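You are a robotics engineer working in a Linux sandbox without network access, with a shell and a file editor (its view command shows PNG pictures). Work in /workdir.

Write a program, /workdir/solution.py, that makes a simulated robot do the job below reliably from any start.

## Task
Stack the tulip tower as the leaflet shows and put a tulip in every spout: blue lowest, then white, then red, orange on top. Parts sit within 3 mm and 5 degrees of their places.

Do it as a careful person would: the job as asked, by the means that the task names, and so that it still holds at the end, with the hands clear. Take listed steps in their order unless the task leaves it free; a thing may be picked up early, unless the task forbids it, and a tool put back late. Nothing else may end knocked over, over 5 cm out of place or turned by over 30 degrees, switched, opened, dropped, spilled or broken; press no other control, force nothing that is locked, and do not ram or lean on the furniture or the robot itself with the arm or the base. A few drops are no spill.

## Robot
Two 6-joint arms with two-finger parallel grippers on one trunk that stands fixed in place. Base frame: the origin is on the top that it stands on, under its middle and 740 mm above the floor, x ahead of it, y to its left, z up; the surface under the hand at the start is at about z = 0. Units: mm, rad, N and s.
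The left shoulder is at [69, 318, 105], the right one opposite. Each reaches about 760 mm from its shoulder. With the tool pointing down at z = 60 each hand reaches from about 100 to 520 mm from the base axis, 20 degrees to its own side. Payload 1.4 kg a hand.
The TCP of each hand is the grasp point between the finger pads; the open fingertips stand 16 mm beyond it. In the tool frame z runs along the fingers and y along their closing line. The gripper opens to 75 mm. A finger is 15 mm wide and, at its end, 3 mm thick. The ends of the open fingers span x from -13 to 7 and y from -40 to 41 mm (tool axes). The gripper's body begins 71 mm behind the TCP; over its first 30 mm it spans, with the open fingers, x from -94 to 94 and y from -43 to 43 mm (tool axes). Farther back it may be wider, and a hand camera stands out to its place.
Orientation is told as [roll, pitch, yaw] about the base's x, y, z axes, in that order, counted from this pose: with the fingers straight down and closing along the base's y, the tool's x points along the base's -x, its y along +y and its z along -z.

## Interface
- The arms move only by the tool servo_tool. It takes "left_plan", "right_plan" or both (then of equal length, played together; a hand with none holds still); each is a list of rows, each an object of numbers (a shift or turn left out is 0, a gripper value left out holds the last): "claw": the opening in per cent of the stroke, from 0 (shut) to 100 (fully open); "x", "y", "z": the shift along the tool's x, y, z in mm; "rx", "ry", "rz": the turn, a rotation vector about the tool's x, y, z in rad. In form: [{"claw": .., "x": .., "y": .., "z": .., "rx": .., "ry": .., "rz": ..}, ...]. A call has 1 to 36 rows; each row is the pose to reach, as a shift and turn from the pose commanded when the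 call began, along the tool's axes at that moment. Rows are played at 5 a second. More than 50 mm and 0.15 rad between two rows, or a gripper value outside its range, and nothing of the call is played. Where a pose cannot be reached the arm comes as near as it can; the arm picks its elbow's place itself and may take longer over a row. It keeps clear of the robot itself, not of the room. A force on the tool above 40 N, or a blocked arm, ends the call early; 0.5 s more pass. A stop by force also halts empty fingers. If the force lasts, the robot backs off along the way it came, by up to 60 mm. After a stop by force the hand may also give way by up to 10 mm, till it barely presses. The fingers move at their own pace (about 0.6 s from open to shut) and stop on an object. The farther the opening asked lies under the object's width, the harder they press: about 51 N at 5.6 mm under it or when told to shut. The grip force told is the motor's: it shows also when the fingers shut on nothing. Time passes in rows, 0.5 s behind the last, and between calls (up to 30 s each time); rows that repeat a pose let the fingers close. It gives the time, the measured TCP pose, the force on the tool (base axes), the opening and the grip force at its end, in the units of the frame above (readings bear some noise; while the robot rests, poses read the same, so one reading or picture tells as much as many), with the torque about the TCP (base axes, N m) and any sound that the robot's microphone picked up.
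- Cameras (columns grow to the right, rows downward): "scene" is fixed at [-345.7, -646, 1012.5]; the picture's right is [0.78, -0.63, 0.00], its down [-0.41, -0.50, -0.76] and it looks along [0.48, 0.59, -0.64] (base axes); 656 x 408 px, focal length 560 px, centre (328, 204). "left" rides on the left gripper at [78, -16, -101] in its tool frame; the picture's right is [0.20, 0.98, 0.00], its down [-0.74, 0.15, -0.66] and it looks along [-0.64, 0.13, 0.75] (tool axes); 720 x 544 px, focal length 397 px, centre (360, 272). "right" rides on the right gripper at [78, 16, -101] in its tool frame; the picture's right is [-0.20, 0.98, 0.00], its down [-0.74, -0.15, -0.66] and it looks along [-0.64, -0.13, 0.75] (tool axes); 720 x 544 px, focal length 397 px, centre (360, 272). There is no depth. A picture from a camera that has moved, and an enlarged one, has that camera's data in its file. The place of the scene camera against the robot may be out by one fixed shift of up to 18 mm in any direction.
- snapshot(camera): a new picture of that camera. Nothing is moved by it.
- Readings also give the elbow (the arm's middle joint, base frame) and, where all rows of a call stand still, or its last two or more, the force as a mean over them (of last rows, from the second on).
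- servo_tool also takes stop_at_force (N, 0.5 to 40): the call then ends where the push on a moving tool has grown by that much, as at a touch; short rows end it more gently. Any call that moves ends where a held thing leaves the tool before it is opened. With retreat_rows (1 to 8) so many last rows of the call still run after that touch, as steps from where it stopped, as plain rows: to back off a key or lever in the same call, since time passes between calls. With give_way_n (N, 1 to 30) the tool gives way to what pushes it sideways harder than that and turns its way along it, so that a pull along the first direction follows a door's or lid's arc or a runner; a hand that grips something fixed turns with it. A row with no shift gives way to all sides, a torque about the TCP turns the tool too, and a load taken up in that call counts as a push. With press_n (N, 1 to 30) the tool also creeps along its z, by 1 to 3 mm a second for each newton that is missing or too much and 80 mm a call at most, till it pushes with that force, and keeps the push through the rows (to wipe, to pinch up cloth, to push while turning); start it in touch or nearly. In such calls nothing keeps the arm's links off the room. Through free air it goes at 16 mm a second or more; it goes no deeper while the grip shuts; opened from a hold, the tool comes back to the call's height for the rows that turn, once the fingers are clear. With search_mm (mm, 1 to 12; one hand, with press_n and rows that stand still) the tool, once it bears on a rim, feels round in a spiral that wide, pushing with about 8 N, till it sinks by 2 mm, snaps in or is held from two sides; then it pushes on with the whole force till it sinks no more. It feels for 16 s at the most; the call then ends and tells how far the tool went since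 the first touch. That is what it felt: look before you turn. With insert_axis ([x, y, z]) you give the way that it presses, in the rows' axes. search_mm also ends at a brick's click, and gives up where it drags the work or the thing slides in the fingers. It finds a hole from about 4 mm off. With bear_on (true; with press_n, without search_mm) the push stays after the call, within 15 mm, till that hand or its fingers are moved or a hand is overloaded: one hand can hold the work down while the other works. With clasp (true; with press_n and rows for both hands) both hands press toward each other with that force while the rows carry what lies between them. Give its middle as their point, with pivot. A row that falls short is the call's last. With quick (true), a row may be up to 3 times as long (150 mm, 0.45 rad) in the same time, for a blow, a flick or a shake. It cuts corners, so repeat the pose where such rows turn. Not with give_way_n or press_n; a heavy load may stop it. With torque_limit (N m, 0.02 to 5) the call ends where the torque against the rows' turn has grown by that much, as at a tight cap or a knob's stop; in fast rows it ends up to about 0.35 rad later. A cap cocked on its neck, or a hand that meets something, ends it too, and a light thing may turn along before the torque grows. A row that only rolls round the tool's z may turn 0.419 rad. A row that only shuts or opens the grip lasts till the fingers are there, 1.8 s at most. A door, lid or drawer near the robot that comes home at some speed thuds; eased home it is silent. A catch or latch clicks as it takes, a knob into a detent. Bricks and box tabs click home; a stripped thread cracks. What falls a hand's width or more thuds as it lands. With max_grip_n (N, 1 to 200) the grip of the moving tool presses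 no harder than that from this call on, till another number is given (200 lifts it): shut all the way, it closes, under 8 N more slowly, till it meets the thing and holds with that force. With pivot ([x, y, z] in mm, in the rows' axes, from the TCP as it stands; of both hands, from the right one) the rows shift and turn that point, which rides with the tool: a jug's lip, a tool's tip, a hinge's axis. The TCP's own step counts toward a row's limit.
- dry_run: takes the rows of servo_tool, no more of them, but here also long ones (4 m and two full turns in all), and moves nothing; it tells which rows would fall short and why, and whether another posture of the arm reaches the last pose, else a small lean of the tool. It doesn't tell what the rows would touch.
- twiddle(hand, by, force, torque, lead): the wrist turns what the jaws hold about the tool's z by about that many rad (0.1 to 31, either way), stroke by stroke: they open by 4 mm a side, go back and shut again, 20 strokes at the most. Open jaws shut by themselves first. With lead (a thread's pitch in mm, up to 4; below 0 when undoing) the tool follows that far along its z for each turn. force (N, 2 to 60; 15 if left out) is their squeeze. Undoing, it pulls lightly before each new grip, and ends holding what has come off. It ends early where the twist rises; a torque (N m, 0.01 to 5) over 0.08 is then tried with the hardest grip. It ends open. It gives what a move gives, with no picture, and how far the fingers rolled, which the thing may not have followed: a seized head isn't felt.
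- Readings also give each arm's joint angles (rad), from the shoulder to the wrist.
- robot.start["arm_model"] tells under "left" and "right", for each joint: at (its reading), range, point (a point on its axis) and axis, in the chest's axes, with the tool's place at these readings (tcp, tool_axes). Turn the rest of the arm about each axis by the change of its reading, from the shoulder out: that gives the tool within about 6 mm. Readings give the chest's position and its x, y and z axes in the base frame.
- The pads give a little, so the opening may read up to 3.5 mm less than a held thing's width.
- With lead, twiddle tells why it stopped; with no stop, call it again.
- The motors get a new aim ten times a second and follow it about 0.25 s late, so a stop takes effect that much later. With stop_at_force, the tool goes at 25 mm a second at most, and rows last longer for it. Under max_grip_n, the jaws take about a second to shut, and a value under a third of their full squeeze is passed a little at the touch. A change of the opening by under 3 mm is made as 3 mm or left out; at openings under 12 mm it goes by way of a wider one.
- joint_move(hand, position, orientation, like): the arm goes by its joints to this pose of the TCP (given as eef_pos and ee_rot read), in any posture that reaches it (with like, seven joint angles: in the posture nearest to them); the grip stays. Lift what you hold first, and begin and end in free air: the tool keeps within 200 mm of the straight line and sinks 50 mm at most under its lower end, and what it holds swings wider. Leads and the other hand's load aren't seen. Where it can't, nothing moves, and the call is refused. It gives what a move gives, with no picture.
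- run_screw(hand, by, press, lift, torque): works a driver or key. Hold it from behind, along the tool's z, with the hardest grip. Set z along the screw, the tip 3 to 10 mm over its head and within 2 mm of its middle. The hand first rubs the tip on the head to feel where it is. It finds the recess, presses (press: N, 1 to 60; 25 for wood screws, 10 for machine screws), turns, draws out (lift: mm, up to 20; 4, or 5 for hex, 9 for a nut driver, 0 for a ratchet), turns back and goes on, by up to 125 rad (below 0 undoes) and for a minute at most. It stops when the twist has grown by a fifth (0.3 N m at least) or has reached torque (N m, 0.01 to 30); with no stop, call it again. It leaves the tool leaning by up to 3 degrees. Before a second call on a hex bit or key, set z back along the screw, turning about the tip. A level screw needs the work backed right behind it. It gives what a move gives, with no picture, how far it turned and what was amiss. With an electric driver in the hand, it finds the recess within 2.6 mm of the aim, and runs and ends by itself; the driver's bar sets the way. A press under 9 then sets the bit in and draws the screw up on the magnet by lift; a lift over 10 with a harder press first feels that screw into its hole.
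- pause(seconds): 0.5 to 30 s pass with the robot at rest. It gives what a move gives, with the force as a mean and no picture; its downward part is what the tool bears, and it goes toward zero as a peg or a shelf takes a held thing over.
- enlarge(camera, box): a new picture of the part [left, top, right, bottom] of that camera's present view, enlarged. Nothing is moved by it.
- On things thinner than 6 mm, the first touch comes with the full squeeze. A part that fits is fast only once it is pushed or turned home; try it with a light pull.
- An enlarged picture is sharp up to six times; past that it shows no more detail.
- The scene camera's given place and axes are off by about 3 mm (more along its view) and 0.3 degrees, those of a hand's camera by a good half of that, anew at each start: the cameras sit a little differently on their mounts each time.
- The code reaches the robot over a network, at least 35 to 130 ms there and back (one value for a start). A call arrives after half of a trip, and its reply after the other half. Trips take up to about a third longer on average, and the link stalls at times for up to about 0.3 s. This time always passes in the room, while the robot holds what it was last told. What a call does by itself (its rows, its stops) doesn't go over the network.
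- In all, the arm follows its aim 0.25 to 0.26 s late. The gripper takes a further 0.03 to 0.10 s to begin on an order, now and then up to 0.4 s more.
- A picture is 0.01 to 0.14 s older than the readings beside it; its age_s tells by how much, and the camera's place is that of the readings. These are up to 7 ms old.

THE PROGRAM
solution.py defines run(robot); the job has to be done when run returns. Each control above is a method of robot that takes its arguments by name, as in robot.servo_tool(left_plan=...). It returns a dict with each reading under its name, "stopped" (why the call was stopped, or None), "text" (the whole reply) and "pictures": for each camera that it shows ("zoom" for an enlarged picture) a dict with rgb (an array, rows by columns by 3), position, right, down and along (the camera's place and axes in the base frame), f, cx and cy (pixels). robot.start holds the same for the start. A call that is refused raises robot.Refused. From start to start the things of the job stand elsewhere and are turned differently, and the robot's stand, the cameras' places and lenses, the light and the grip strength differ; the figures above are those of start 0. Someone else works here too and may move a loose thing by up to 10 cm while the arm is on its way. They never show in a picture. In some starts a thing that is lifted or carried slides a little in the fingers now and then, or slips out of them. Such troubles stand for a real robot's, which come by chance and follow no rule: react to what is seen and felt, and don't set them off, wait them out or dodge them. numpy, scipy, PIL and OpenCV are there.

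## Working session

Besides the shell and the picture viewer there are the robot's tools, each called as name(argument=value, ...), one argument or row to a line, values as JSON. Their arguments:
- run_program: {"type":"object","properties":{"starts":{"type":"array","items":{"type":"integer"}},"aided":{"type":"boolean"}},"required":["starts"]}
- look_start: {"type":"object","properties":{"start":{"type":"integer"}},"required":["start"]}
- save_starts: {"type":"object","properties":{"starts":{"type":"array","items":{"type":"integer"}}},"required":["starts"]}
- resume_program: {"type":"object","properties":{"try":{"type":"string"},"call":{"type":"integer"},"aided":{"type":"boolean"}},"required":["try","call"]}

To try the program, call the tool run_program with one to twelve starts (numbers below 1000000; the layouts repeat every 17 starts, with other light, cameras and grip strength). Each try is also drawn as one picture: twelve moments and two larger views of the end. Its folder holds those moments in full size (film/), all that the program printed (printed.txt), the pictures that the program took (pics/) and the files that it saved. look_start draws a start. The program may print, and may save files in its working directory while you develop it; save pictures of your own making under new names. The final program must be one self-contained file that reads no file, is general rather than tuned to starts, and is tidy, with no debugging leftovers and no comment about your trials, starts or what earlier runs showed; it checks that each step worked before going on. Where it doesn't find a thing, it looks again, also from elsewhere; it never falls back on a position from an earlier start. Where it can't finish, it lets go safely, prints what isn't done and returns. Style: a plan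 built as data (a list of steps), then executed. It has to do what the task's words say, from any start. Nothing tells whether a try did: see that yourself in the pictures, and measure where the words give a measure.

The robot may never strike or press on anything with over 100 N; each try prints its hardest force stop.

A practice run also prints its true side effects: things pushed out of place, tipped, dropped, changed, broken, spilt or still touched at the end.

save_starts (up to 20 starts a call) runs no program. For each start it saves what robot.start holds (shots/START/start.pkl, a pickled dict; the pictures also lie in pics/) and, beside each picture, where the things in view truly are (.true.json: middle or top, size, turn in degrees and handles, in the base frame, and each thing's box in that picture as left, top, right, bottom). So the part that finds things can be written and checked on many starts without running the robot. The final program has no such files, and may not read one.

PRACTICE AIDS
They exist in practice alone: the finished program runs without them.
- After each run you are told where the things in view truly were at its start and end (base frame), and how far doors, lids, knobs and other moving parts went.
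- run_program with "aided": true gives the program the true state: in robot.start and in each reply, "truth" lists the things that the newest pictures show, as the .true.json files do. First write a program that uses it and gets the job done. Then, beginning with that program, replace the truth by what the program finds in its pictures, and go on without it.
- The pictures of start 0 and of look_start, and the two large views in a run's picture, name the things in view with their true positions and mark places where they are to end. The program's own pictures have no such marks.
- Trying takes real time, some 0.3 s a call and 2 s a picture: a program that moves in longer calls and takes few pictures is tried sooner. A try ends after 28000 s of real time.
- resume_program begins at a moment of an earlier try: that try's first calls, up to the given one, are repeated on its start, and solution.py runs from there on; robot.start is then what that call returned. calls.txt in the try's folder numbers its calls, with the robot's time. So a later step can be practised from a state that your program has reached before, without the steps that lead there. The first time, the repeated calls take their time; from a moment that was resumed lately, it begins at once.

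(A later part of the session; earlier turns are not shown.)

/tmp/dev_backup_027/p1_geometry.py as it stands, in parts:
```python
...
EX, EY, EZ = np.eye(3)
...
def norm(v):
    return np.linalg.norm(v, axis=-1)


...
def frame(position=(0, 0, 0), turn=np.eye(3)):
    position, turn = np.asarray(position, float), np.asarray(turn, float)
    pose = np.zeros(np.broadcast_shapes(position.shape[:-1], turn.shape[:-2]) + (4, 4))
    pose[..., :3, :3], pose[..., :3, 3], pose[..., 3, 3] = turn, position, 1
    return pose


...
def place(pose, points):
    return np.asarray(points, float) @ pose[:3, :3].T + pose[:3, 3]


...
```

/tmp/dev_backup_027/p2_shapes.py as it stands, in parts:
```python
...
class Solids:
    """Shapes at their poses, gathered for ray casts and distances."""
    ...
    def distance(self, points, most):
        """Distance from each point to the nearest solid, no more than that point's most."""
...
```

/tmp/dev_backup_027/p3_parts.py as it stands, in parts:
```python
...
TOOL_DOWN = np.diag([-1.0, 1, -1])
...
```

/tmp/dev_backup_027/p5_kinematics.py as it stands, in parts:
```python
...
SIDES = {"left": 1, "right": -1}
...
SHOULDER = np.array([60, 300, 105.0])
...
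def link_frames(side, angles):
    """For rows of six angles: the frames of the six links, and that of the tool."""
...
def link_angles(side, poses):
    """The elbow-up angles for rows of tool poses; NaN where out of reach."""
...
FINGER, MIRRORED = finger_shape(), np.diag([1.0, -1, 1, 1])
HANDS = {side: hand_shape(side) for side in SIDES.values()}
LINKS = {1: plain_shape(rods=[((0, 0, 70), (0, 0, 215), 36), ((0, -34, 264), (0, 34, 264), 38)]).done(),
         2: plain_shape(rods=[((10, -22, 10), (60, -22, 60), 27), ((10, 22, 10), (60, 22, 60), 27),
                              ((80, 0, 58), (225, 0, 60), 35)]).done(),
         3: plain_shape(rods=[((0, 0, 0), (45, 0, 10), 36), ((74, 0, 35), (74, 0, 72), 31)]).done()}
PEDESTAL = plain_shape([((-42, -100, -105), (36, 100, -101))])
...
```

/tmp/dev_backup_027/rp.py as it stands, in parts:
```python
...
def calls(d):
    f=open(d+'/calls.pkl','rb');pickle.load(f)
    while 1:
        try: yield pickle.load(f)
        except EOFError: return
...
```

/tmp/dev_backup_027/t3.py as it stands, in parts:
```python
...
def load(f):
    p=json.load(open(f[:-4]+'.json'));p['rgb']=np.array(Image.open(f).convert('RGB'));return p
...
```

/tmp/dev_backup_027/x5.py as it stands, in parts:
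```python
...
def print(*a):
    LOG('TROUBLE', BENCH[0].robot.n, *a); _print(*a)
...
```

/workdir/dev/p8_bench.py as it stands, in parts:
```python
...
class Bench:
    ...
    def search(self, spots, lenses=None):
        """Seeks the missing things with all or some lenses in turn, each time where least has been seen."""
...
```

View /tmp/m.png

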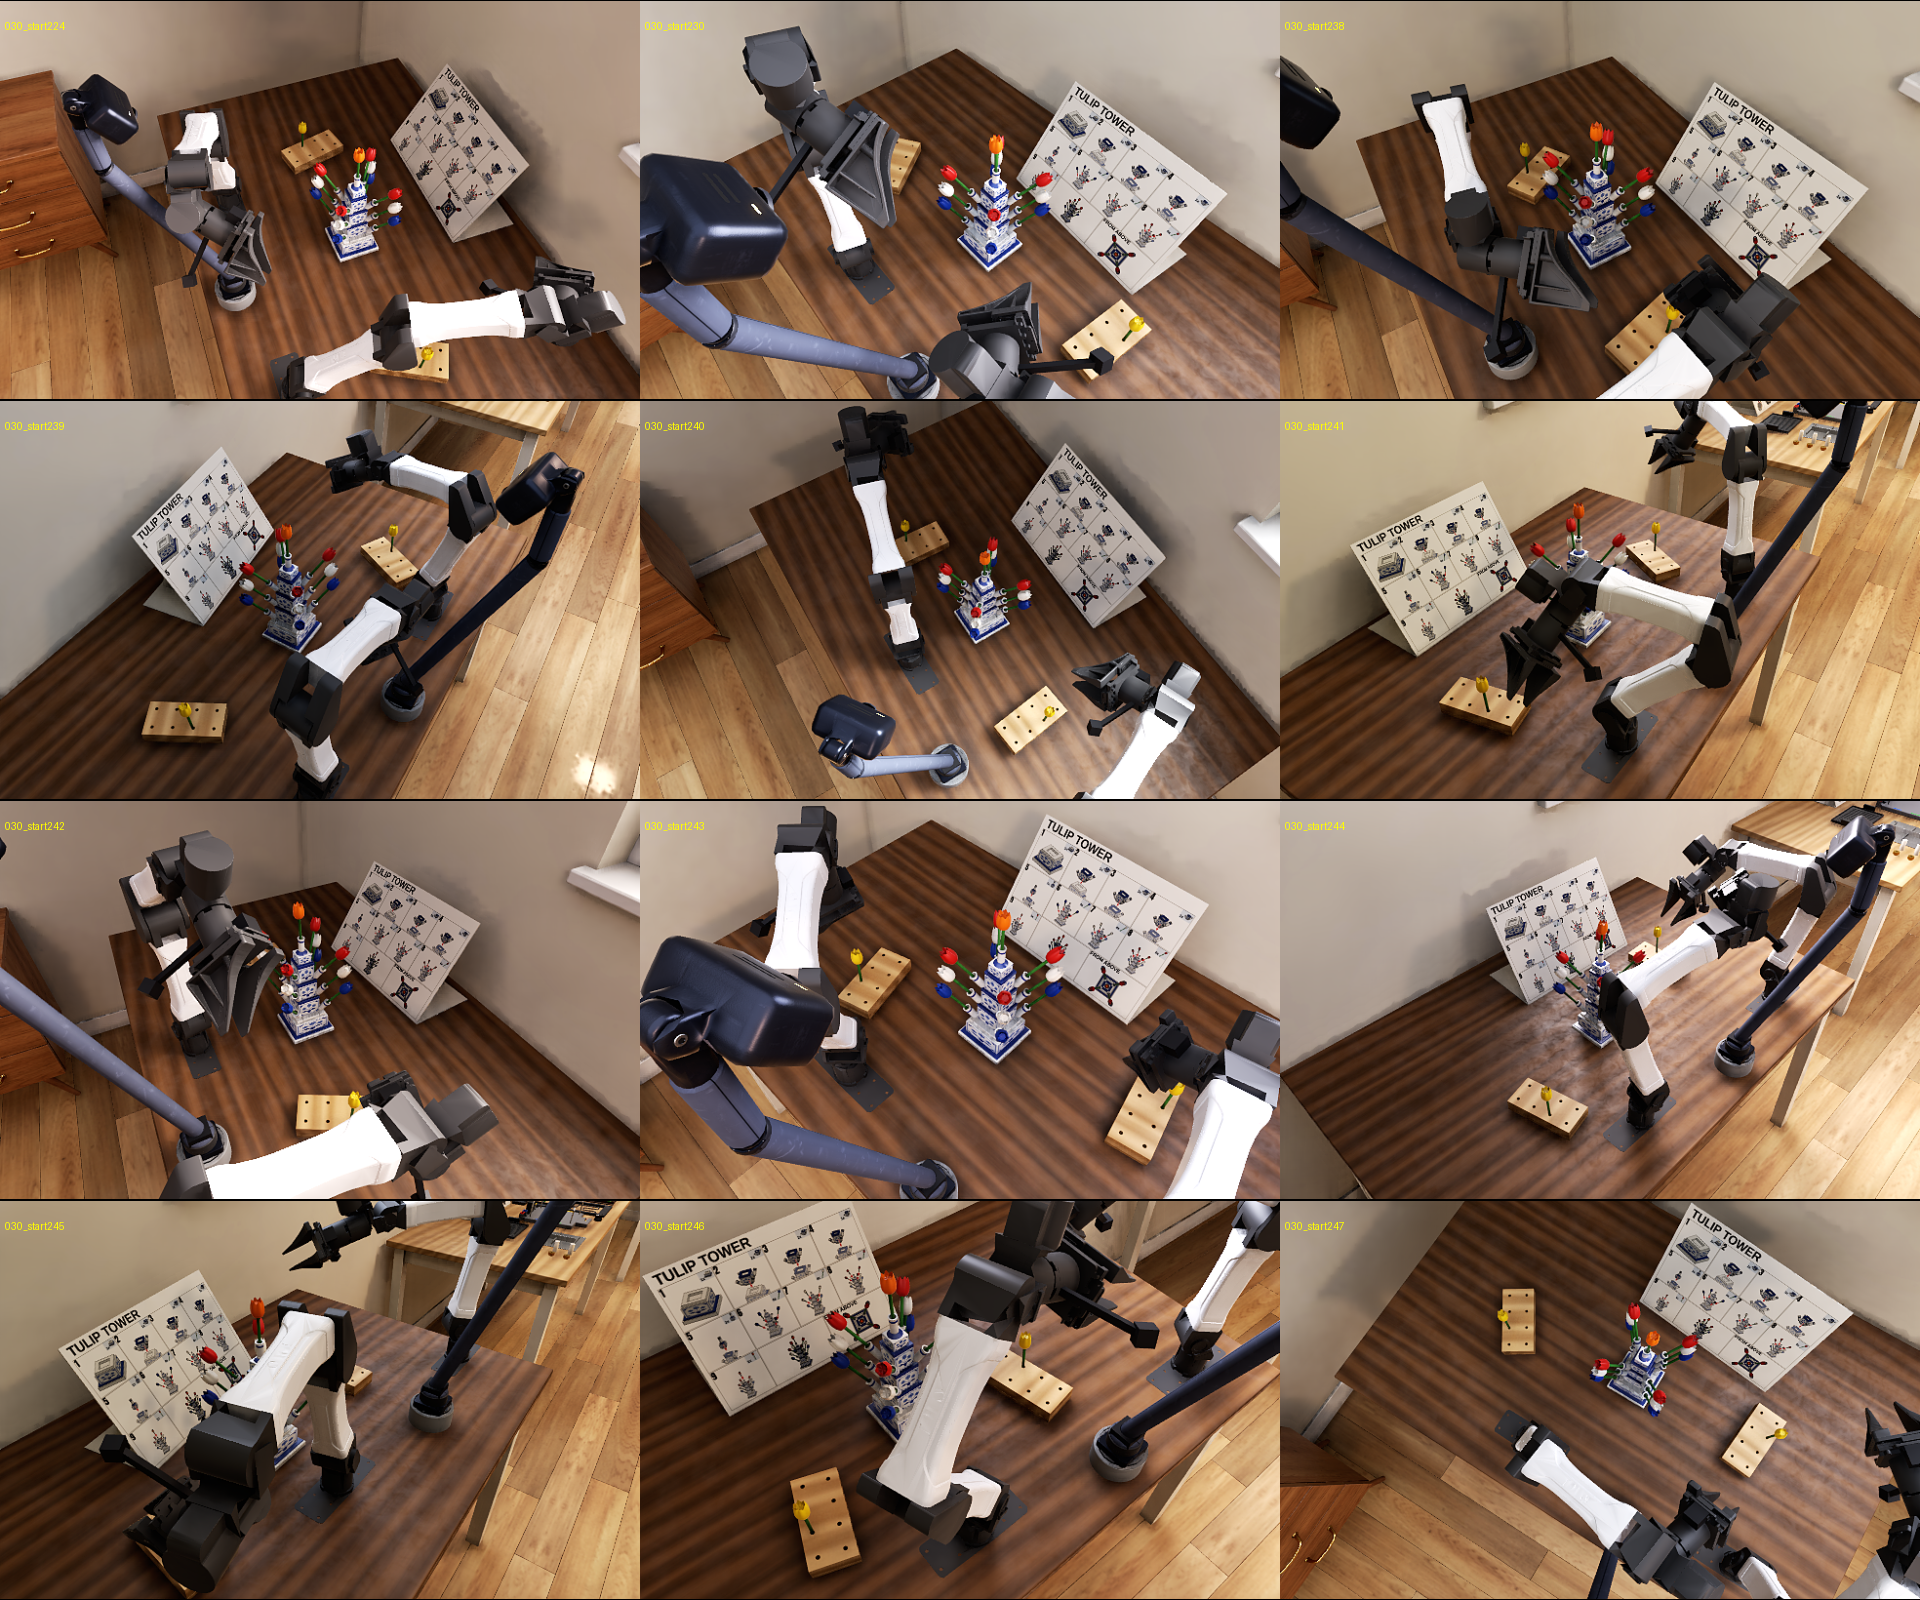

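```bash
cd /workdir/dev; cat > s2.py <<'EOF'
"""all told postures, and those where the robot kept the arm off its body"""
import pickle,glob,re,numpy as np
ok,bad=[],[]
for d in sorted(glob.glob('/workdir/runs/02[3-9]_*')+glob.glob('/workdir/runs/030_*')):
    try: f=open(d+'/calls.pkl','rb');pickle.load(f)
    except Exception: continue
    while 1:
        try: nm,kw,r=pickle.load(f)
        except EOFError: break
        if nm!='servo_tool' or kw is None: continue
        s='left' if 'left_plan' in kw else 'right'
        row=(d[-12:],s,r[s+'_eef_pos'],r[s+'_ee_rot'],r[s+'_finger_gap'],r[s+'_joint angles'])
        m=re.search(r'out of reach.*',r['text'])
        (bad if m else ok).append(row+(m and m[0],))
pickle.dump((ok,bad),open('/tmp/post.pkl','wb'));print(len(ok),len(bad))
EOF
python s2.py; cat > s3.py <<'EOF'
from dv import *
ok,bad=pickle.load(open('/tmp/post.pkl','rb'))
def feats(row):
    d,s,p,r,g,j,t=row;side=SIDES[s]
    pose=frame(p,Rotation.from_euler('xyz',r).as_matrix()@TOOL_DOWN);a=link_angles(side,pose)[0];F=link_frames(side,a)[0]
    W=lambda sh,po:np.c_[place(po,sh.beads[:,:3]),sh.beads[:,3]]
    jaw=frame(EY*g/2)
    parts=dict(hand=W(HANDS[side],F[6]),fing=np.r_[W(FINGER,F[6]@jaw),W(FINGER,F[6]@MIRRORED@jaw)],wrist=W(LINKS[3],F[3]),fore=W(LINKS[2],F[2])[-3:])
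    up=W(LINKS[1],F[1]);ped=Solids([(PEDESTAL,frame(SHOULDER*[1,side,1]))]);out={}
    for n,b in parts.items():
        out[n+'-up']=(norm(b[:,None,:3]-up[:,:3])-b[:,3:]-up[:,3]).min()
        out[n+'-ped']=(ped.distance(b[:,:3],np.full(len(b),200.))-b[:,3]).min()
    return a,out
if __name__=='__main__':
  for row in bad:
    if 'body' in row[6]:
        a,o=feats(row);print(row[0],row[1][0],a,' '.join('%s %.0f'%kv for kv in o.items()),re.search(r'short by [\d.]+',row[6])[0] if (re:=__import__('re')) else '')
  print([r[6][50:130] for r in bad if 'body' not in r[6]])
EOF
python s3.py
```

```text
16474 17
/023_start24 l [ 1.21 -0.37  0.78  1.14 -0.03  0.44] hand-up 11 hand-ped 10 fing-up 89 fing-ped 47 wrist-up 133 wrist-ped 137 fore-up 56 fore-ped 139 short by 8.0
026_start209 l [-0.69 -0.66  0.92  0.68 -0.1   0.08] hand-up 53 hand-ped 3 fing-up 160 fing-ped 114 wrist-up 119 wrist-ped 111 fore-up 49 fore-ped 126 short by 5.0
026_start209 l [-0.66 -0.77  0.96  0.6  -0.09  0.03] hand-up 63 hand-ped 9 fing-up 168 fing-ped 118 wrist-up 113 wrist-ped 99 fore-up 47 fore-ped 123 short by 4.0
026_start211 l [ 1.2  -0.36  0.78  1.13 -0.03  0.43] hand-up 11 hand-ped 10 fing-up 91 fing-ped 48 wrist-up 135 wrist-ped 140 fore-up 56 fore-ped 142 short by 6.0
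026_start211 l [ 1.2  -0.36  0.77  1.14 -0.03  0.42] hand-up 10 hand-ped 9 fing-up 89 fing-ped 49 wrist-up 135 wrist-ped 140 fore-up 56 fore-ped 142 short by 8.0
027_start228 l [ 1.2  -0.37  0.78  1.12 -0.03  0.43] hand-up 11 hand-ped 9 fing-up 90 fing-ped 46 wrist-up 133 wrist-ped 138 fore-up 56 fore-ped 140 short by 6.0
029_start226 l [-0.7  -0.68  0.9   0.71 -0.11  0.07] hand-up 48 hand-ped 1 fing-up 157 fing-ped 111 wrist-up 122 wrist-ped 112 fore-up 50 fore-ped 131 short by 4.0
029_start230 l [-0.28 -0.71  0.93  1.23 -0.56  1.37] hand-up 61 hand-ped 17 fing-up 64 fing-ped 13 wrist-up 100 wrist-ped 79 fore-up 48 fore-ped 127 short by 3.0
030_start230 l [-0.27 -0.71  0.93  1.23 -0.56  1.39] hand-up 62 hand-ped 17 fing-up 65 fing-ped 14 wrist-up 100 wrist-ped 78 fore-up 48 fore-ped 126 short by 8.0
030_start230 l [-0.25 -0.7   0.91  1.27 -0.57  1.41] hand-up 59 hand-ped 18 fing-up 61 fing-ped 12 wrist-up 104 wrist-ped 83 fore-up 50 fore-ped 132 short by 5.0
030_start230 l [-0.26 -0.71  0.91  1.27 -0.57  1.4 ] hand-up 58 hand-ped 17 fing-up 60 fing-ped 11 wrist-up 103 wrist-ped 83 fore-up 49 fore-ped 132 short by 6.0
030_start243 l [-0.69 -0.7   0.88  0.74 -0.11  0.09] hand-up 45 hand-ped 1 fing-up 155 fing-ped 109 wrist-up 124 wrist-ped 112 fore-up 51 fore-ped 137 short by 8.0
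030_start245 l [ 1.21 -0.36  0.78  1.13 -0.03  0.43] hand-up 11 hand-ped 10 fing-up 91 fing-ped 48 wrist-up 134 wrist-ped 139 fore-up 56 fore-ped 141 short by 4.0
030_start247 l [-0.26 -0.7   0.94  1.21 -0.56  1.39] hand-up 63 hand-ped 18 fing-up 66 fing-ped 15 wrist-up 99 wrist-ped 79 fore-up 48 fore-ped 124 short by 4.0
030_start247 l [-0.26 -0.7   0.93  1.23 -0.57  1.39] hand-up 62 hand-ped 18 fing-up 65 fing-ped 14 wrist-up 100 wrist-ped 80 fore-up 48 fore-ped 126 short by 6.0
030_start247 l [-0.05 -0.64  0.9   1.35 -0.71  1.65] hand-up 56 hand-ped 17 fing-up 58 fing-ped 12 wrist-up 100 wrist-ped 88 fore-up 50 fore-ped 128 short by 3.0
030_start247 l [-0.26 -0.7   0.95  1.21 -0.57  1.4 ] hand-up 63 hand-ped 17 fing-up 66 fing-ped 15 wrist-up 98 wrist-ped 78 fore-up 48 fore-ped 122 short by 8.0
[]
```

```bash
cd /workdir/dev; cat > s4.py <<'EOF'
from s3 import *
import collections
C=collections.defaultdict(list)
for row in ok:
    side=SIDES[row[1]]
    if norm((np.array(row[2])-SHOULDER*[1,side,1])[:2])>260: continue
    a,o=feats(row);k=min(('hand-ped','fing-ped','hand-up'),key=o.get)
    if o[k]<22: C[row[0],row[1][0],k].append(o[k])
for k,v in C.items(): print(k,len(v),'%.0f'%min(v),end=' | ')
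EOF
python s4.py; grep -A8 "spire has slipped" /workdir/runs/030_start242/dev.log | cut -c1-160
```

```text
('/023_start15', 'l', 'hand-ped') 3 20 | ('/023_start18', 'r', 'hand-ped') 10 9 | ('/023_start24', 'l', 'hand-ped') 1 15 | ('/023_start24', 'l', 'hand-up') 3 11 | ('025_start102', 'l', 'hand-ped') 6 11 | ('025_start103', 'r', 'hand-ped') 11 10 | ('/025_start15', 'l', 'hand-ped') 8 16 | ('026_start202', 'l', 'hand-ped') 6 16 | ('026_start204', 'l', 'hand-ped') 5 8 | ('026_start205', 'r', 'hand-ped') 9 6 | ('026_start209', 'l', 'hand-ped') 6 6 | ('026_start211', 'l', 'hand-ped') 1 18 | ('026_start211', 'l', 'hand-up') 5 9 | ('027_start212', 'l', 'hand-ped') 6 10 | ('027_start216', 'l', 'hand-ped') 5 8 | ('027_start219', 'l', 'hand-ped') 8 16 | ('027_start228', 'l', 'hand-ped') 1 17 | ('027_start228', 'l', 'hand-up') 4 9 | ('028_start221', 'l', 'hand-ped') 2 13 | ('028_start222', 'r', 'hand-ped') 13 15 | ('028_start223', 'r', 'hand-ped') 1 21 | ('029_start225', 'l', 'hand-ped') 4 20 | ('029_start226', 'l', 'hand-ped') 7 3 | ('029_start227', 'l', 'hand-ped') 2 21 | ('029_start229', 'l', 'hand-ped') 3 18 | ('029_start230', 'l', 'fing-ped') 1 12 | ('029_start233', 'l', 'hand-ped') 2 14 | ('029_start236', 'l', 'hand-ped') 11 16 | ('030_start230', 'l', 'fing-ped') 3 12 | ('030_start238', 'l', 'hand-ped') 2 14 | ('030_start239', 'r', 'hand-ped') 9 11 | ('030_start242', 'l', 'hand-ped') 4 13 | ('030_start243', 'l', 'hand-ped') 8 3 | ('030_start245', 'l', 'hand-ped') 1 17 | ('030_start245', 'l', 'hand-up') 4 11 | ('030_start246', 'l', 'hand-ped') 2 17 | ('030_start247', 'l', 'fing-ped') 4 14 | TROUBLE 205 The spire has slipped from the hand.
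TROUBLE 205 Trying again, as the left arm stopped: stopped in row 7 (left hand): the held thing left the tool; the commanded pose is now the measured one.
  recognise scene [465. 135.] 0.60 ('spire', array([465.8, 125. ,  16.9]), 91) 0.6s
ITEM spire left 56 13+5 small tier call 211 cpu 146 real 895
  fit 53 call 217 l:0.61/438 | spire:0.61/187 | spire [-0.1  0.4  1.6] [-2.6  1.3  0.8] 0.3s 
  fit 54 call 219 l:0.63/391 | spire:0.63/222 0.3s 
  fit 55 call 221 l:0.65/437 | spire:0.67/281 0.2s 
  fit 56 call 230 l:0.51/456 r:0.65/446 s:0.80/753 | small:0.67/385 spire:0.59/764 | spire [-1.5  0.9  0.5] [ 0.6 -3.6 -0.6] 1.0s 
   misfit [ 4.  29.3  3.7]
```

```bash
cd /workdir/dev; cat mk.sh; ./mk.sh; wc /workdir/solution.py; awk 'length>120' /workdir/solution.py | wc -l; grep -n -i -E "open\(|pickle|imwrite|truth|debug|inject|TODO|start [0-9]|trial|os\.|import " /workdir/solution.py
```

```text
#!/bin/bash
# usage: mk.sh [extra files]  -> /workdir/solution.py
cd /workdir/dev
cat $(ls p[0-9]*_*.py | tr _ ! | LC_ALL=C sort | tr ! _) "$@" > /workdir/solution.py
python -m py_compile /workdir/solution.py && wc -l /workdir/solution.py
2282 /workdir/solution.py
  2282  13704 113481 /workdir/solution.py
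0
6:import contextlib
7:import copy
8:import itertools
9:from dataclasses import dataclass, field
11:import cv2
12:import numpy as np
13:from scipy import linalg, ndimage
14:from scipy.optimize import linear_sum_assignment
15:from scipy.sparse import csgraph
16:from scipy.spatial import ConvexHull
17:from scipy.spatial.distance import cdist
18:from scipy.spatial.transform import Rotation
913:            trial, thing = view.at(view.pose), standing(kind, pose, 0.06 * kind.shape.reach, 8)
914:            trial.camera.pivot, trial.camera.doubt = np.zeros(3), np.outer(sight, sight) * 12 ** 2 + spread(0.01, 0.001)
915:            fit = Fit([(trial, [thing])], known, Search((1,), (8, 6, 4, 3, 2, 2)))
918:            bare = trial.sees(place(thing.pose, kind.shape.vertices[::3]), solids_of(known)).mean()
```

```bash
sed -n 1,560p /workdir/solution.py
```

```text
"""Stacks the tulip tower and puts a tulip in every spout.

Shapes of the things are fitted to the edges in the cameras' pictures. That tells where the things are, and also
where the hands truly are, from which each arm learns the errors of its readings. The plan is at the end of the file.
"""
import contextlib
import copy
import itertools
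from dataclasses import dataclass, field

import cv2
import numpy as np
from scipy import linalg, ndimage
from scipy.optimize import linear_sum_assignment
from scipy.sparse import csgraph
from scipy.spatial import ConvexHull
from scipy.spatial.distance import cdist
from scipy.spatial.transform import Rotation

# ---------------------------------------------------------------- geometry (mm, rad, 4 x 4 poses)

EX, EY, EZ = np.eye(3)
DEG = np.pi / 180


def unit(v):
    v = np.asarray(v, float)
    return v / np.maximum(np.linalg.norm(v, axis=-1, keepdims=True), 1e-9)


def norm(v):
    return np.linalg.norm(v, axis=-1)


def rot(vector):
    return Rotation.from_rotvec(np.asarray(vector, float)).as_matrix()


def rotvec(matrix):
    return Rotation.from_matrix(matrix).as_rotvec()


def frame(position=(0, 0, 0), turn=np.eye(3)):
    position, turn = np.asarray(position, float), np.asarray(turn, float)
    pose = np.zeros(np.broadcast_shapes(position.shape[:-1], turn.shape[:-2]) + (4, 4))
    pose[..., :3, :3], pose[..., :3, 3], pose[..., 3, 3] = turn, position, 1
    return pose


def spin(vector):
    return frame(turn=rot(vector))


def inv(pose):
    back = np.swapaxes(pose[..., :3, :3], -1, -2)
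    return frame(-(back @ pose[..., :3, 3:])[..., 0], back)


def place(pose, points):
    return np.asarray(points, float) @ pose[:3, :3].T + pose[:3, 3]


def shifted(pose, by):
    return frame(by) @ pose


def nudged(pose, step, centre):
    """The pose turned by step[3:] about a centre and shifted by step[:3]."""
    return frame(centre + step[:3]) @ spin(step[3:]) @ frame(-centre) @ pose


def offset(start, end, centre):
    """The step with which nudged() takes start to end."""
    change = end @ inv(start)
    return np.r_[place(change, centre) - centre, rotvec(change[:3, :3])]


def turn_between(a, b):
    a, b = unit(a), unit(b)
    return unit(np.cross(a, b)) * np.arctan2(norm(np.cross(a, b)), a @ b)


def angle_between(a, b):
    return np.arccos(np.clip(np.sum(unit(a) * unit(b), -1), -1, 1))


def along(position, axis):
    """A frame at a position with its z along an axis."""
    return frame(position, rot(turn_between(EZ, axis)) if unit(axis)[2] > -0.999 else rot(EX * np.pi))


def blend(start, end, share):
    step = offset(start, end, start[:3, 3])
    return nudged(start, step * share, start[:3, 3])


def ring(count):
    angle = (np.arange(count) + 0.5) * 2 * np.pi / count
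    return np.c_[np.cos(angle), np.sin(angle), np.zeros(count)]


QUARTERS = [spin(EZ * k * np.pi / 2) for k in range(4)]


# ---------------------------------------------------------------- shapes: convex solids and their edges

OTHER, WHITE, BLUE, GREEN, RED, ORANGE, YELLOW, BEECH, BLACK, PAINTED, BLOSSOM = range(11)
PLANES = 16
PETALS = ring(6)[:, :2]
HALF_MOTIF = [[(0.5, 1), (0.37, 1), (0.5, 0.845)], [(0.5, 0), (0.37, 0), (0.5, 0.135)],
              [(0.4, 0.307), (0.222, 0.382), (0.044, 0.278), (0.246, 0.235)], PETALS * (0.103, 0.142) + (0.28, 0.605)]
MOTIF = (HALF_MOTIF + [np.multiply(outline, (-1, 1)) for outline in HALF_MOTIF]
         + [[(-0.106, 0.265), (0.106, 0.265), (0.064, 0.052), (-0.064, 0.052)], PETALS * (0.133, 0.183) + (0, 0.775)])


class Shape:
    """Convex solids for sight lines and clearance, their visible edges, and beads (spheres) that fill them."""

    def __init__(self, spacing=2.0):
        self.spacing = spacing
        self.planes, self.corners, self.paints = [], [], []
        self.marks, self.limbs, self.beads = [], [], []

    def hull(self, corners, paint):
        corners = np.asarray(corners, float)
        planes = np.unique(ConvexHull(corners).equations.round(5), axis=0)
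        self.planes.append(np.resize(planes, (PLANES, 4)))
        self.corners.append(corners)
        self.paints.append(paint)

    def count(self, length):
        return max(1, round(length / self.spacing))

    def line(self, start, end, towards=(0, 0, 0), facing=(0, 0, 0)):
        """A straight edge. A painted one has its blue side towards, on a face that looks along facing."""
        start, end = np.asarray(start, float), np.asarray(end, float)
        count = self.count(norm(end - start))
        for share in (np.arange(count) + 0.5) / count:
            self.marks.append(np.r_[start + share * (end - start), unit(end - start), towards, facing])

    def circle(self, pose, radius):
        for out in ring(self.count(2 * np.pi * radius)):
            self.marks.append(np.r_[place(pose, out * radius), pose[:3, :3] @ np.cross(EZ, out), np.zeros(6)])

    def box(self, low, high, paint, pose=np.eye(4), bevel=0.0):
        corners = np.array(list(itertools.product(*zip(low, high))), float)
        self.hull(place(pose, corners), paint)
        if bevel is not None:
            inner = place(pose, corners - np.sign(corners - corners.mean(0)) * bevel)
            for i, bit in itertools.product(range(8), (1, 2, 4)):
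                if not i & bit:
                    self.line(inner[i], inner[i | bit])

    def string(self, start, end, radius, step=None):
        count = int(np.ceil(norm(np.subtract(end, start)) / (step or max(1.3 * radius, 6)))) + 1
        self.beads += [np.r_[point, radius] for point in np.linspace(start, end, count)]

    def foot(self, width, height):
        """A square plug with a chamfered end."""
        low, high = (width / 2 - 1.6) * np.array([1, 1, 0]), width / 2 * np.array([1, 1, 0])
        corners = low, high + 1.7 * EZ, high + height * EZ
        self.hull([place(quarter, corner) for quarter in QUARTERS for corner in corners], WHITE)
        for quarter, turned in zip(QUARTERS, QUARTERS[1:] + QUARTERS[:1]):
            for corner in corners[:2]:
                self.line(place(quarter, corner), place(turned, corner))
            self.line(*place(quarter, corners[1:]))

    def block(self, width, foot, top, paint, bevel=0.0):
        self.box((-width / 2, -width / 2, foot), (width / 2, width / 2, top), paint, bevel=bevel)

    def rim(self, width, hollow, foot, top, paint, bevel=0.0):
        """Four walls round a square recess."""
        for quarter in QUARTERS:
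            self.box((hollow / 2, -width / 2, foot), (width / 2, width / 2, top), paint, quarter, None)
            for half in (width / 2 - bevel, hollow / 2 + bevel):
                for a, b in (((-half, top - bevel), (half, top - bevel)), ((-half, foot), (half, foot)),
                             ((half, foot), (half, top - bevel))):
                    self.line(place(quarter, (half, *a)), place(quarter, (half, *b)))

    def lathe(self, pose, profile, circles=(), outlined=True):
        """A turned body from rows of (height, radius, paint up to the next row)."""
        for (z0, r0, paint), (z1, r1, _) in zip(profile, profile[1:]):
            self.hull(place(pose, np.r_[ring(12) * r0 + EZ * z0, ring(12) * r1 + EZ * z1]), paint)
            count = self.count(z1 - z0) if outlined else 0
            for share in (np.arange(count) + 0.5) / max(count, 1):
                self.limbs.append(np.r_[place(pose, EZ * (z0 + share * (z1 - z0))), pose[:3, 2],
                                        r0 + share * (r1 - r0), (r1 - r0) / (z1 - z0)])
        for height, radius in circles:
            self.circle(pose @ frame(EZ * height), radius)

    def decorate(self, width, span, foot, top):
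        """The blue motif, span wide, on the four sides of a block."""
        for quarter, outline in itertools.product(QUARTERS, MOTIF):
            points = place(quarter, [(width / 2, u * span, foot + v * (top - foot)) for u, v in outline])
            for a, b in zip(points, np.roll(points, -1, 0)):
                inward = np.cross(quarter[:3, 0], unit(b - a))
                self.line(a, b, inward * np.sign(inward @ (points.mean(0) - a)), quarter[:3, 0])

    def add(self, other, pose):
        """Takes in the solids and edges of another shape."""
        turn = pose[:3, :3].T
        self.planes += list(other.planes @ inv(pose))
        self.corners += [place(pose, corners) for corners in other.corners]
        self.paints += list(other.paints)
        self.marks += list(other.marks @ linalg.block_diag(*[turn] * 4) + np.r_[pose[:3, 3], np.zeros(9)])
        self.limbs += list(other.limbs @ linalg.block_diag(turn, turn, np.eye(2)) + np.r_[pose[:3, 3], np.zeros(5)])

    def done(self):
        self.planes, self.paints = np.array(self.planes), np.array(self.paints)
        self.centres = np.array([(c.min(0) + c.max(0)) / 2 for c in self.corners])
        self.radii = np.array([norm(c - m).max() for c, m in zip(self.corners, self.centres)])
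        self.marks, self.limbs = np.reshape(self.marks, (-1, 12)), np.reshape(self.limbs, (-1, 8))
        self.beads = np.reshape(self.beads, (-1, 4))
        self.vertices = np.concatenate(self.corners)
        self.middle = (self.vertices.min(0) + self.vertices.max(0)) / 2
        self.reach = norm(self.vertices - self.middle).max()
        return self

    def edges(self, eye):
        """Rows of (point, tangent, blue or outer side, face normal) with the outlines as seen from eye."""
        centre, axis, radius, slope = self.limbs[:, :3], self.limbs[:, 3:6], self.limbs[:, 6], self.limbs[:, 7]
        height = np.sum((eye - centre) * axis, 1)
        across = eye - centre - height[:, None] * axis
        cos = np.clip((radius + slope * height) / np.maximum(norm(across), 1e-6), -1, 1)[:, None]
        rows = [self.marks]
        for side in (1, -1):
            out = cos * unit(across) + side * np.sqrt(1 - cos ** 2) * np.cross(axis, unit(across))
            tangent = unit(axis + slope[:, None] * out) * (abs(cos) < 0.97)
            rows.append(np.c_[centre + radius[:, None] * out, tangent, out, 0 * out])
        return np.concatenate(rows)


class Solids:
    """Shapes at their poses, gathered for ray casts and distances."""

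    def __init__(self, placed):
        placed = list(placed)
        planes = [np.zeros((0, PLANES, 4))] + [shape.planes @ inv(pose) for shape, pose in placed]
        self.planes = np.concatenate(planes).astype(np.float32)
        self.centres = np.concatenate([np.zeros((0, 3))] + [place(pose, shape.centres) for shape, pose in placed])
        self.radii = np.concatenate([[]] + [shape.radii for shape, _ in placed])
        self.paints = np.concatenate([[]] + [shape.paints for shape, _ in placed]).astype(int)
        self.middles = np.reshape([place(pose, shape.middle) for shape, pose in placed], (-1, 3))
        self.reaches = np.array([shape.reach for shape, _ in placed])
        self.firsts = np.cumsum([0] + [len(shape.radii) for shape, _ in placed])

    def cast(self, eye, rays, shrink=0.0):
        """Distance to the first solid along each unit ray (inf for none), and its number (-1)."""
        to = self.centres - eye
        ray, solid = np.nonzero(np.maximum(rays @ to.T, 0) ** 2 >= np.sum(to ** 2, 1) - self.radii ** 2)
        start = (self.planes @ np.r_[eye, 1].astype(np.float32))[solid] + np.float32(shrink)
        rate = (self.planes[solid, :, :3] @ rays[ray, :, None].astype(np.float32))[..., 0]
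        cut = -start / np.where(abs(rate) < 1e-7, 1e-7, rate)
        enter = np.where(rate <= -1e-7, cut, 0).max(1, initial=0)
        leave = np.where(rate > -1e-7, cut, np.inf).min(1, initial=np.inf)
        hits = np.flatnonzero((enter > 0) & (enter < leave))
        hits = hits[np.argsort(-enter[hits])]
        depth, which = np.full(len(rays), np.inf), np.full(len(rays), -1)
        depth[ray[hits]], which[ray[hits]] = enter[hits], solid[hits]
        return depth, which

    def distance(self, points, most):
        """Distance from each point to the nearest solid, no more than that point's most."""
        nearest = np.array(most, float)
        point, group = np.nonzero(cdist(points, self.middles) < self.reaches + nearest[:, None])
        counts = np.diff(self.firsts)[group]
        point = np.repeat(point, counts)
        solid = np.arange(len(point)) + np.repeat(self.firsts[group] + counts - np.cumsum(counts), counts)
        rough = norm(points[point] - self.centres[solid]) - self.radii[solid]
        point, solid, rough = (column[rough < nearest[point]] for column in (point, solid, rough))
        planes = self.planes[solid]
        gaps = (planes[..., :3] @ points[point, :, None].astype(np.float32))[..., 0] + planes[..., 3]
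        np.minimum.at(nearest, point, np.maximum(gaps.max(1, initial=-np.inf), rough))
        return nearest


# ---------------------------------------------------------------- the things of the job; origins are at their feet

SPOUT_LEAN, DROOP = 35 * DEG, 3.7 * DEG
SPOUT = [(-36, 4, WHITE), (-32, 7.2, WHITE), (-8.9, 7.2, BLUE), (-5.4, 7.2, WHITE), (0, 8.7, WHITE)]
SPOUT_CIRCLES = [(-8.9, 7.2), (-5.4, 7.2), (0, 8.7), (0, 6.2)]


def spout_frames(width):
    """The mouths of a tier's spouts, z pointing out of them."""
    mouth = frame((width / np.sqrt(2) + 21.1, 0, 45.9), rot(EY * SPOUT_LEAN))
    return [quarter @ spin(EZ * np.pi / 4) @ mouth for quarter in QUARTERS]


def tier_shape(width, foot, hollow):
    shape = Shape()
    shape.foot(foot, 9)
    shape.block(width, 9, 50.8, PAINTED, 0.3)
    shape.decorate(width, 0.809 * width, 13.6, 45.3)
    shape.rim(width + 0.5, hollow, 50.8, 58, BLUE, 0.2)
    for mouth in spout_frames(width):
        shape.lathe(mouth, SPOUT, SPOUT_CIRCLES)
        shape.string(place(mouth, -29 * EZ), place(mouth, -5 * EZ), 9)
    for quarter in QUARTERS:
        shape.string(place(quarter, (width / 2 - 11, width / 2 - 11, 12)),
                     place(quarter, (width / 2 - 11, width / 2 - 11, 48)), 14)
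    return shape.done()


def plinth_shape():
    shape = Shape(3.0)
    shape.block(114.3, 0, 13, WHITE, 0.5)
    shape.block(105.9, 13, 15.5, BLUE, 0.2)
    shape.block(90, 15.5, 51.8, PAINTED, 0.5)
    shape.decorate(90, 73, 20.1, 47.5)
    shape.rim(79.2, 45.4, 51.8, 60, WHITE, 0.4)
    return shape.done()


def spire_shape():
    shape = Shape(1.2)
    shape.foot(25.8, 7.6)
    shape.block(33.3, 7.6, 29.8, PAINTED, 0.4)
    shape.decorate(33.3, 26.8, 10.3, 27.5)
    neck = [(29.8, 13.6, BLUE), (36.3, 7.25, WHITE), (61.1, 7.25, BLUE), (64.8, 7.25, WHITE), (70, 8.6, WHITE)]
    shape.lathe(np.eye(4), neck, [row[:2] for row in neck] + [(70, 6)])
    shape.string(40 * EZ, 64 * EZ, 9)
    shape.string(17 * EZ, 17 * EZ, 22)
    return shape.done()


TULIP_HEAD = [(83, 3.5), (84.5, 7.5), (87, 9.5), (91, 11.2), (96, 12), (101, 11.9), (107, 11)]
TULIP_MIDDLE, TULIP_TOP = 98, 115
HOLES = [np.array([x, y, 8.5]) for x in (-23, 23) for y in (-69, -23, 23, 69)]
HOLE_DEPTH = 23.5


def tulip_shape(paint):
    shape = Shape(1.5)
    shape.lathe(np.eye(4), [(0, 1.4, GREEN), (1.6, 2.7, GREEN), (83, 2.7, GREEN)], [(0, 1.2)])
    shape.lathe(np.eye(4), [(*row, paint) for row in TULIP_HEAD])
    shape.lathe(np.eye(4), [(107, 11, BLACK), (TULIP_TOP, 9.5, BLACK)], outlined=False)
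    shape.string(3 * EZ, 80 * EZ, 3.5, 7)
    shape.string(94 * EZ, 105 * EZ, 12)
    return shape.done()


def holder_shape():
    shape = Shape(1.5)
    shape.box((-42.4, -88.3, 0), (42.4, 88.3, 32), BEECH, bevel=0.3)
    for hole in HOLES:
        shape.circle(frame(hole + HOLE_DEPTH * EZ), 3.6)
    return shape.done()


def leaflet_shape():
    shape = Shape(8.0)
    shape.box((0, -202, 0), (1.5, 202, 305), WHITE, spin(EY * 0.52), 0)
    shape.box((2, -202, 0), (150, 202, 1.5), OTHER, bevel=None)
    return shape.done()


def resting_poses(shape, balance):
    """The poses in which a shape can lie on the table, tipped about its y; balance is the height of its weight."""
    outline = shape.vertices[:, [0, 2]]
    hull, poses = ConvexHull(outline), []
    for (x, z, depth), ends in zip(hull.equations, hull.simplices):
        first, second = (outline[ends] - (0, balance)) @ (z, -x)
        if first * second < 0 and x > -1e-6 and abs(first - second) > 15:
            turn = spin(EY * np.arctan2(x, -z))
            poses.append(shifted(turn, -place(turn, shape.middle) * (1, 1, 0) - depth * EZ))
    return sorted(poses, key=lambda pose: -pose[2, 2])


def grip_pose(tilt, x, z, short=0.0):
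    """The tool's pose in a thing's frame: leaning by tilt degrees, and stopping short of the point x, 0, z."""
    return frame((x, 0, z), rot(-tilt * DEG * EY) @ TOOL_DOWN) @ frame(-short * EZ)


@dataclass(eq=False)
class Kind:
    """What a thing looks like, how it can lie, how to take it, and the seats that it offers to others.

    Grips are pairs of a tool pose and its cost; width is what they hold; entry is how deep it goes into a seat.
    """
    name: str
    shape: Shape
    telltales: tuple
    turns: int = 4
    rests: list = field(default_factory=lambda: [np.eye(4)])
    width: float = 0.0
    grips: list = ()
    entry: float = 0.0
    seats: dict = field(default_factory=dict)
    weight: float = 0.1

    @property
    def is_tulip(self):
        return self.turns > 4

    @property
    def opening(self):
        return min(self.width + (15 if self.is_tulip else 20), OPEN_GAP)


def tier_kind(name, width, foot, hollow, weight):
    shape = tier_shape(width, foot, hollow)
    seats = {"top": [frame(50.2 * EZ)], "spout": [mouth @ frame(-SPOUT_DEPTH * EZ) for mouth in spout_frames(width)]}
    grips = [(grip_pose(*row), min(((row[0] - 25) / 22) ** 2, 9)) for row in TIER_GRIPS]
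    return Kind(name, shape, (BLUE, WHITE), 4, resting_poses(shape, 31), width, grips, 7.2, seats, weight)


def tulip_kind(name, paint):
    shape = tulip_shape(paint)
    grips = [(grip_pose(tilt, 0, TULIP_MIDDLE, short), ((tilt - 15) / 35) ** 2 + abs(short) / 7)
             for short, tilts in TULIP_GRIPS.items() for tilt in tilts]
    return Kind(name, shape, (paint, GREEN), 72, resting_poses(shape, 82)[:1], 23, grips, SPOUT_DEPTH)


TOOL_DOWN = np.diag([-1.0, 1, -1])
TIER_GRIPS = [(-50, -1, 67), (-45, -4, 66), (-38, -6, 64), (-30, -6, 61), (-20, -6, 59), (-10, -4, 56), (0, -3, 53),
              (10, -3, 50), (20, -2, 47), (30, -1, 46), (40, 0, 47), (50, 0, 50), (60, 2, 53), (70, 6, 54)]
TULIP_GRIPS = {0: range(-20, 121, 10), 9: range(40, 121, 10), -15: range(30, 81, 10), -28: range(35, 71, 5),
               -40: range(45, 71, 5)}
OPEN_GAP = 75.0
SPOUT_DEPTH = 30.0
PLINTH = Kind("plinth", plinth_shape(), (BLUE, WHITE), seats={"top": [frame(51.2 * EZ)]})
LARGE = tier_kind("large tier", 58, 44, 40.8, 1.9)
MEDIUM = tier_kind("medium tier", 50, 39.3, 33.5, 1.45)
SMALL = tier_kind("small tier", 42, 32, 27, 1.05)
SPIRE = Kind("spire", spire_shape(), (BLUE, WHITE), 4, resting_poses(spire_shape(), 24), 33.3,
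             [(grip_pose(tilt, 0, 25, 7), ((tilt - 25) / 30) ** 2) for tilt in range(0, 100, 8)], 7.2,
             {"spout": [frame((70 - SPOUT_DEPTH) * EZ)]}, 0.3)
TULIPS = {paint: tulip_kind(name + " tulip", paint) for paint, name in
          ((BLUE, "blue"), (WHITE, "white"), (RED, "red"), (ORANGE, "orange"), (YELLOW, "yellow"))}
SOME_TULIP = tulip_kind("tulip", BLOSSOM)
HOLDER = Kind("holder", holder_shape(), (RED, YELLOW, BEECH), 2, seats={"hole": [frame(hole) for hole in HOLES]})
LEAFLET = Kind("leaflet", leaflet_shape(), (WHITE, WHITE), 1)


# ---------------------------------------------------------------- vision: fitting shapes to pictures

PLAIN = 0.42
SWELL = 1.5


def ramp(value, low, high):
    return np.clip((value - low) / (high - low), 0, 1)


def tones(rgb):
    """Brightness on a log scale, and the lead of blue over red and of green over both, as shares of it."""
    red, green, blue = np.moveaxis(rgb, -1, 0)
    light = (red + green + blue) / 3 + 12
    return np.array([np.log(light), (blue - red) / light, (green - (red + blue) / 2) / light])


def spread(shift, turn):
    """A covariance from standard deviations in mm and degrees."""
    return np.diag(np.r_[np.broadcast_to(shift, 3), np.broadcast_to(turn, 3) * DEG] ** 2)


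@dataclass(eq=False)
class Body:
    """A pose on a parent. Its doubt is a covariance of steps about the pivot, in the parent's axes.

    Its play is the doubt about what may change unseen.
    """
    local: np.ndarray
    doubt: np.ndarray = None
    shape: Shape = None
    pivot: np.ndarray = None
    parent: object = None
    play: np.ndarray = 0

    @property
    def pose(self):
        return self.local if self.parent is None else self.parent.pose @ self.local

    @property
    def anchor(self):
        return place(self.local, self.shape.middle if self.pivot is None else self.pivot)

    @property
    def centre(self):
        return place(self.pose, self.shape.middle)

    def chain(self):
        """Itself and its parents, as far as they are in doubt."""
        return ([] if self.doubt is None else [self]) + (self.parent.chain() if self.parent else [])

    def lever(self, points):
        """The shift of each point for a step of this body."""
        base = np.eye(4) if self.parent is None else self.parent.pose
        arms = place(inv(base), points) - self.anchor
        turns = np.cross(np.eye(3), arms[:, None]).transpose(0, 2, 1)
        return base[:3, :3] @ np.concatenate([np.broadcast_to(np.eye(3), turns.shape), turns], 2)


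def camera_pose(picture):
    axes = np.array([picture[name] for name in ("right", "down", "along")], float).T
    return frame(picture["position"], rot(rotvec(axes)))


class Lens:
    """How a camera's picture maps the room."""

    def __init__(self, name, picture, camera):
        self.name, self.camera = name, camera
        self.f, self.centre = picture["f"], np.array([picture["cx"], picture["cy"]]) - 0.5
        self.size = np.array(np.shape(picture["rgb"])[1::-1])

    @property
    def pose(self):
        return self.camera.pose

    @property
    def eye(self):
        return self.pose[:3, 3]

    def at(self, pose):
        moved = copy.copy(self)
        moved.camera = Body(pose)
        return moved

    def project(self, points):
        local = (points - self.eye) @ self.pose[:3, :3]
        return local[..., :2] / np.maximum(local[..., 2:], 1) * self.f + self.centre

    def rays(self, pixels):
        return unit(np.c_[(pixels - self.centre) / self.f, np.ones(len(pixels))] @ self.pose[:3, :3].T)

    def shows(self, pixels, margin=2):
        return np.all((pixels >= margin) & (pixels < self.size - margin), -1)

    def scale(self, points):
        """Pixels to a mm."""
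        return self.f / norm(points - self.eye)

    def sees(self, points, solids, depth=0.0):
        """Which points lie in the picture with nothing before them, or nothing nearer than depth."""
        free = solids.cast(self.eye, unit(points - self.eye))[0] > norm(points - self.eye) - depth
        return free & self.shows(self.project(points))


class View(Lens):
    """A picture, and for each pixel how well it fits each paint."""

    def __init__(self, name, picture, camera):
        super().__init__(name, picture, camera)
        self.rgb = np.asarray(picture["rgb"], np.float32)
        self.smooth = cv2.GaussianBlur(self.rgb, (0, 0), 0.8)
        (red, green, blue), (light, cool, leafy) = cv2.split(self.smooth), tones(self.smooth)
        light = np.exp(light)
        hue = (green - blue) / np.maximum(red - blue, 1)
        warm = ramp(-cool, 0.5, 0.9)
        paint = [np.ones_like(light)] * 11
        paint[WHITE] = ramp(-abs(cool), -0.5, -0.22) * ramp(light, 45, 85)
        paint[BLUE] = ramp(cool, 0.1, 0.4)
        paint[GREEN] = ramp(leafy, 0.1, 0.25) * ramp((green - red) / light, -0.18, -0.06)
        paint[RED] = warm * ramp(-hue, -0.2, -0.1)
        paint[ORANGE] = ramp(-cool, 0.8, 1.2) * ramp(hue, 0.1, 0.2) * ramp(-hue, -0.62, -0.5)
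        paint[YELLOW] = ramp(-cool, 0.8, 1.1) * ramp(hue, 0.55, 0.68)
        paint[BEECH] = np.maximum(ramp(-cool, 0.15, 0.35) * ramp(hue, 0.35, 0.48), ramp(light, 240, 255))
        paint[BLACK] = ramp(-light, -110, -60) * ramp(-abs(cool), -0.45, -0.25)
```

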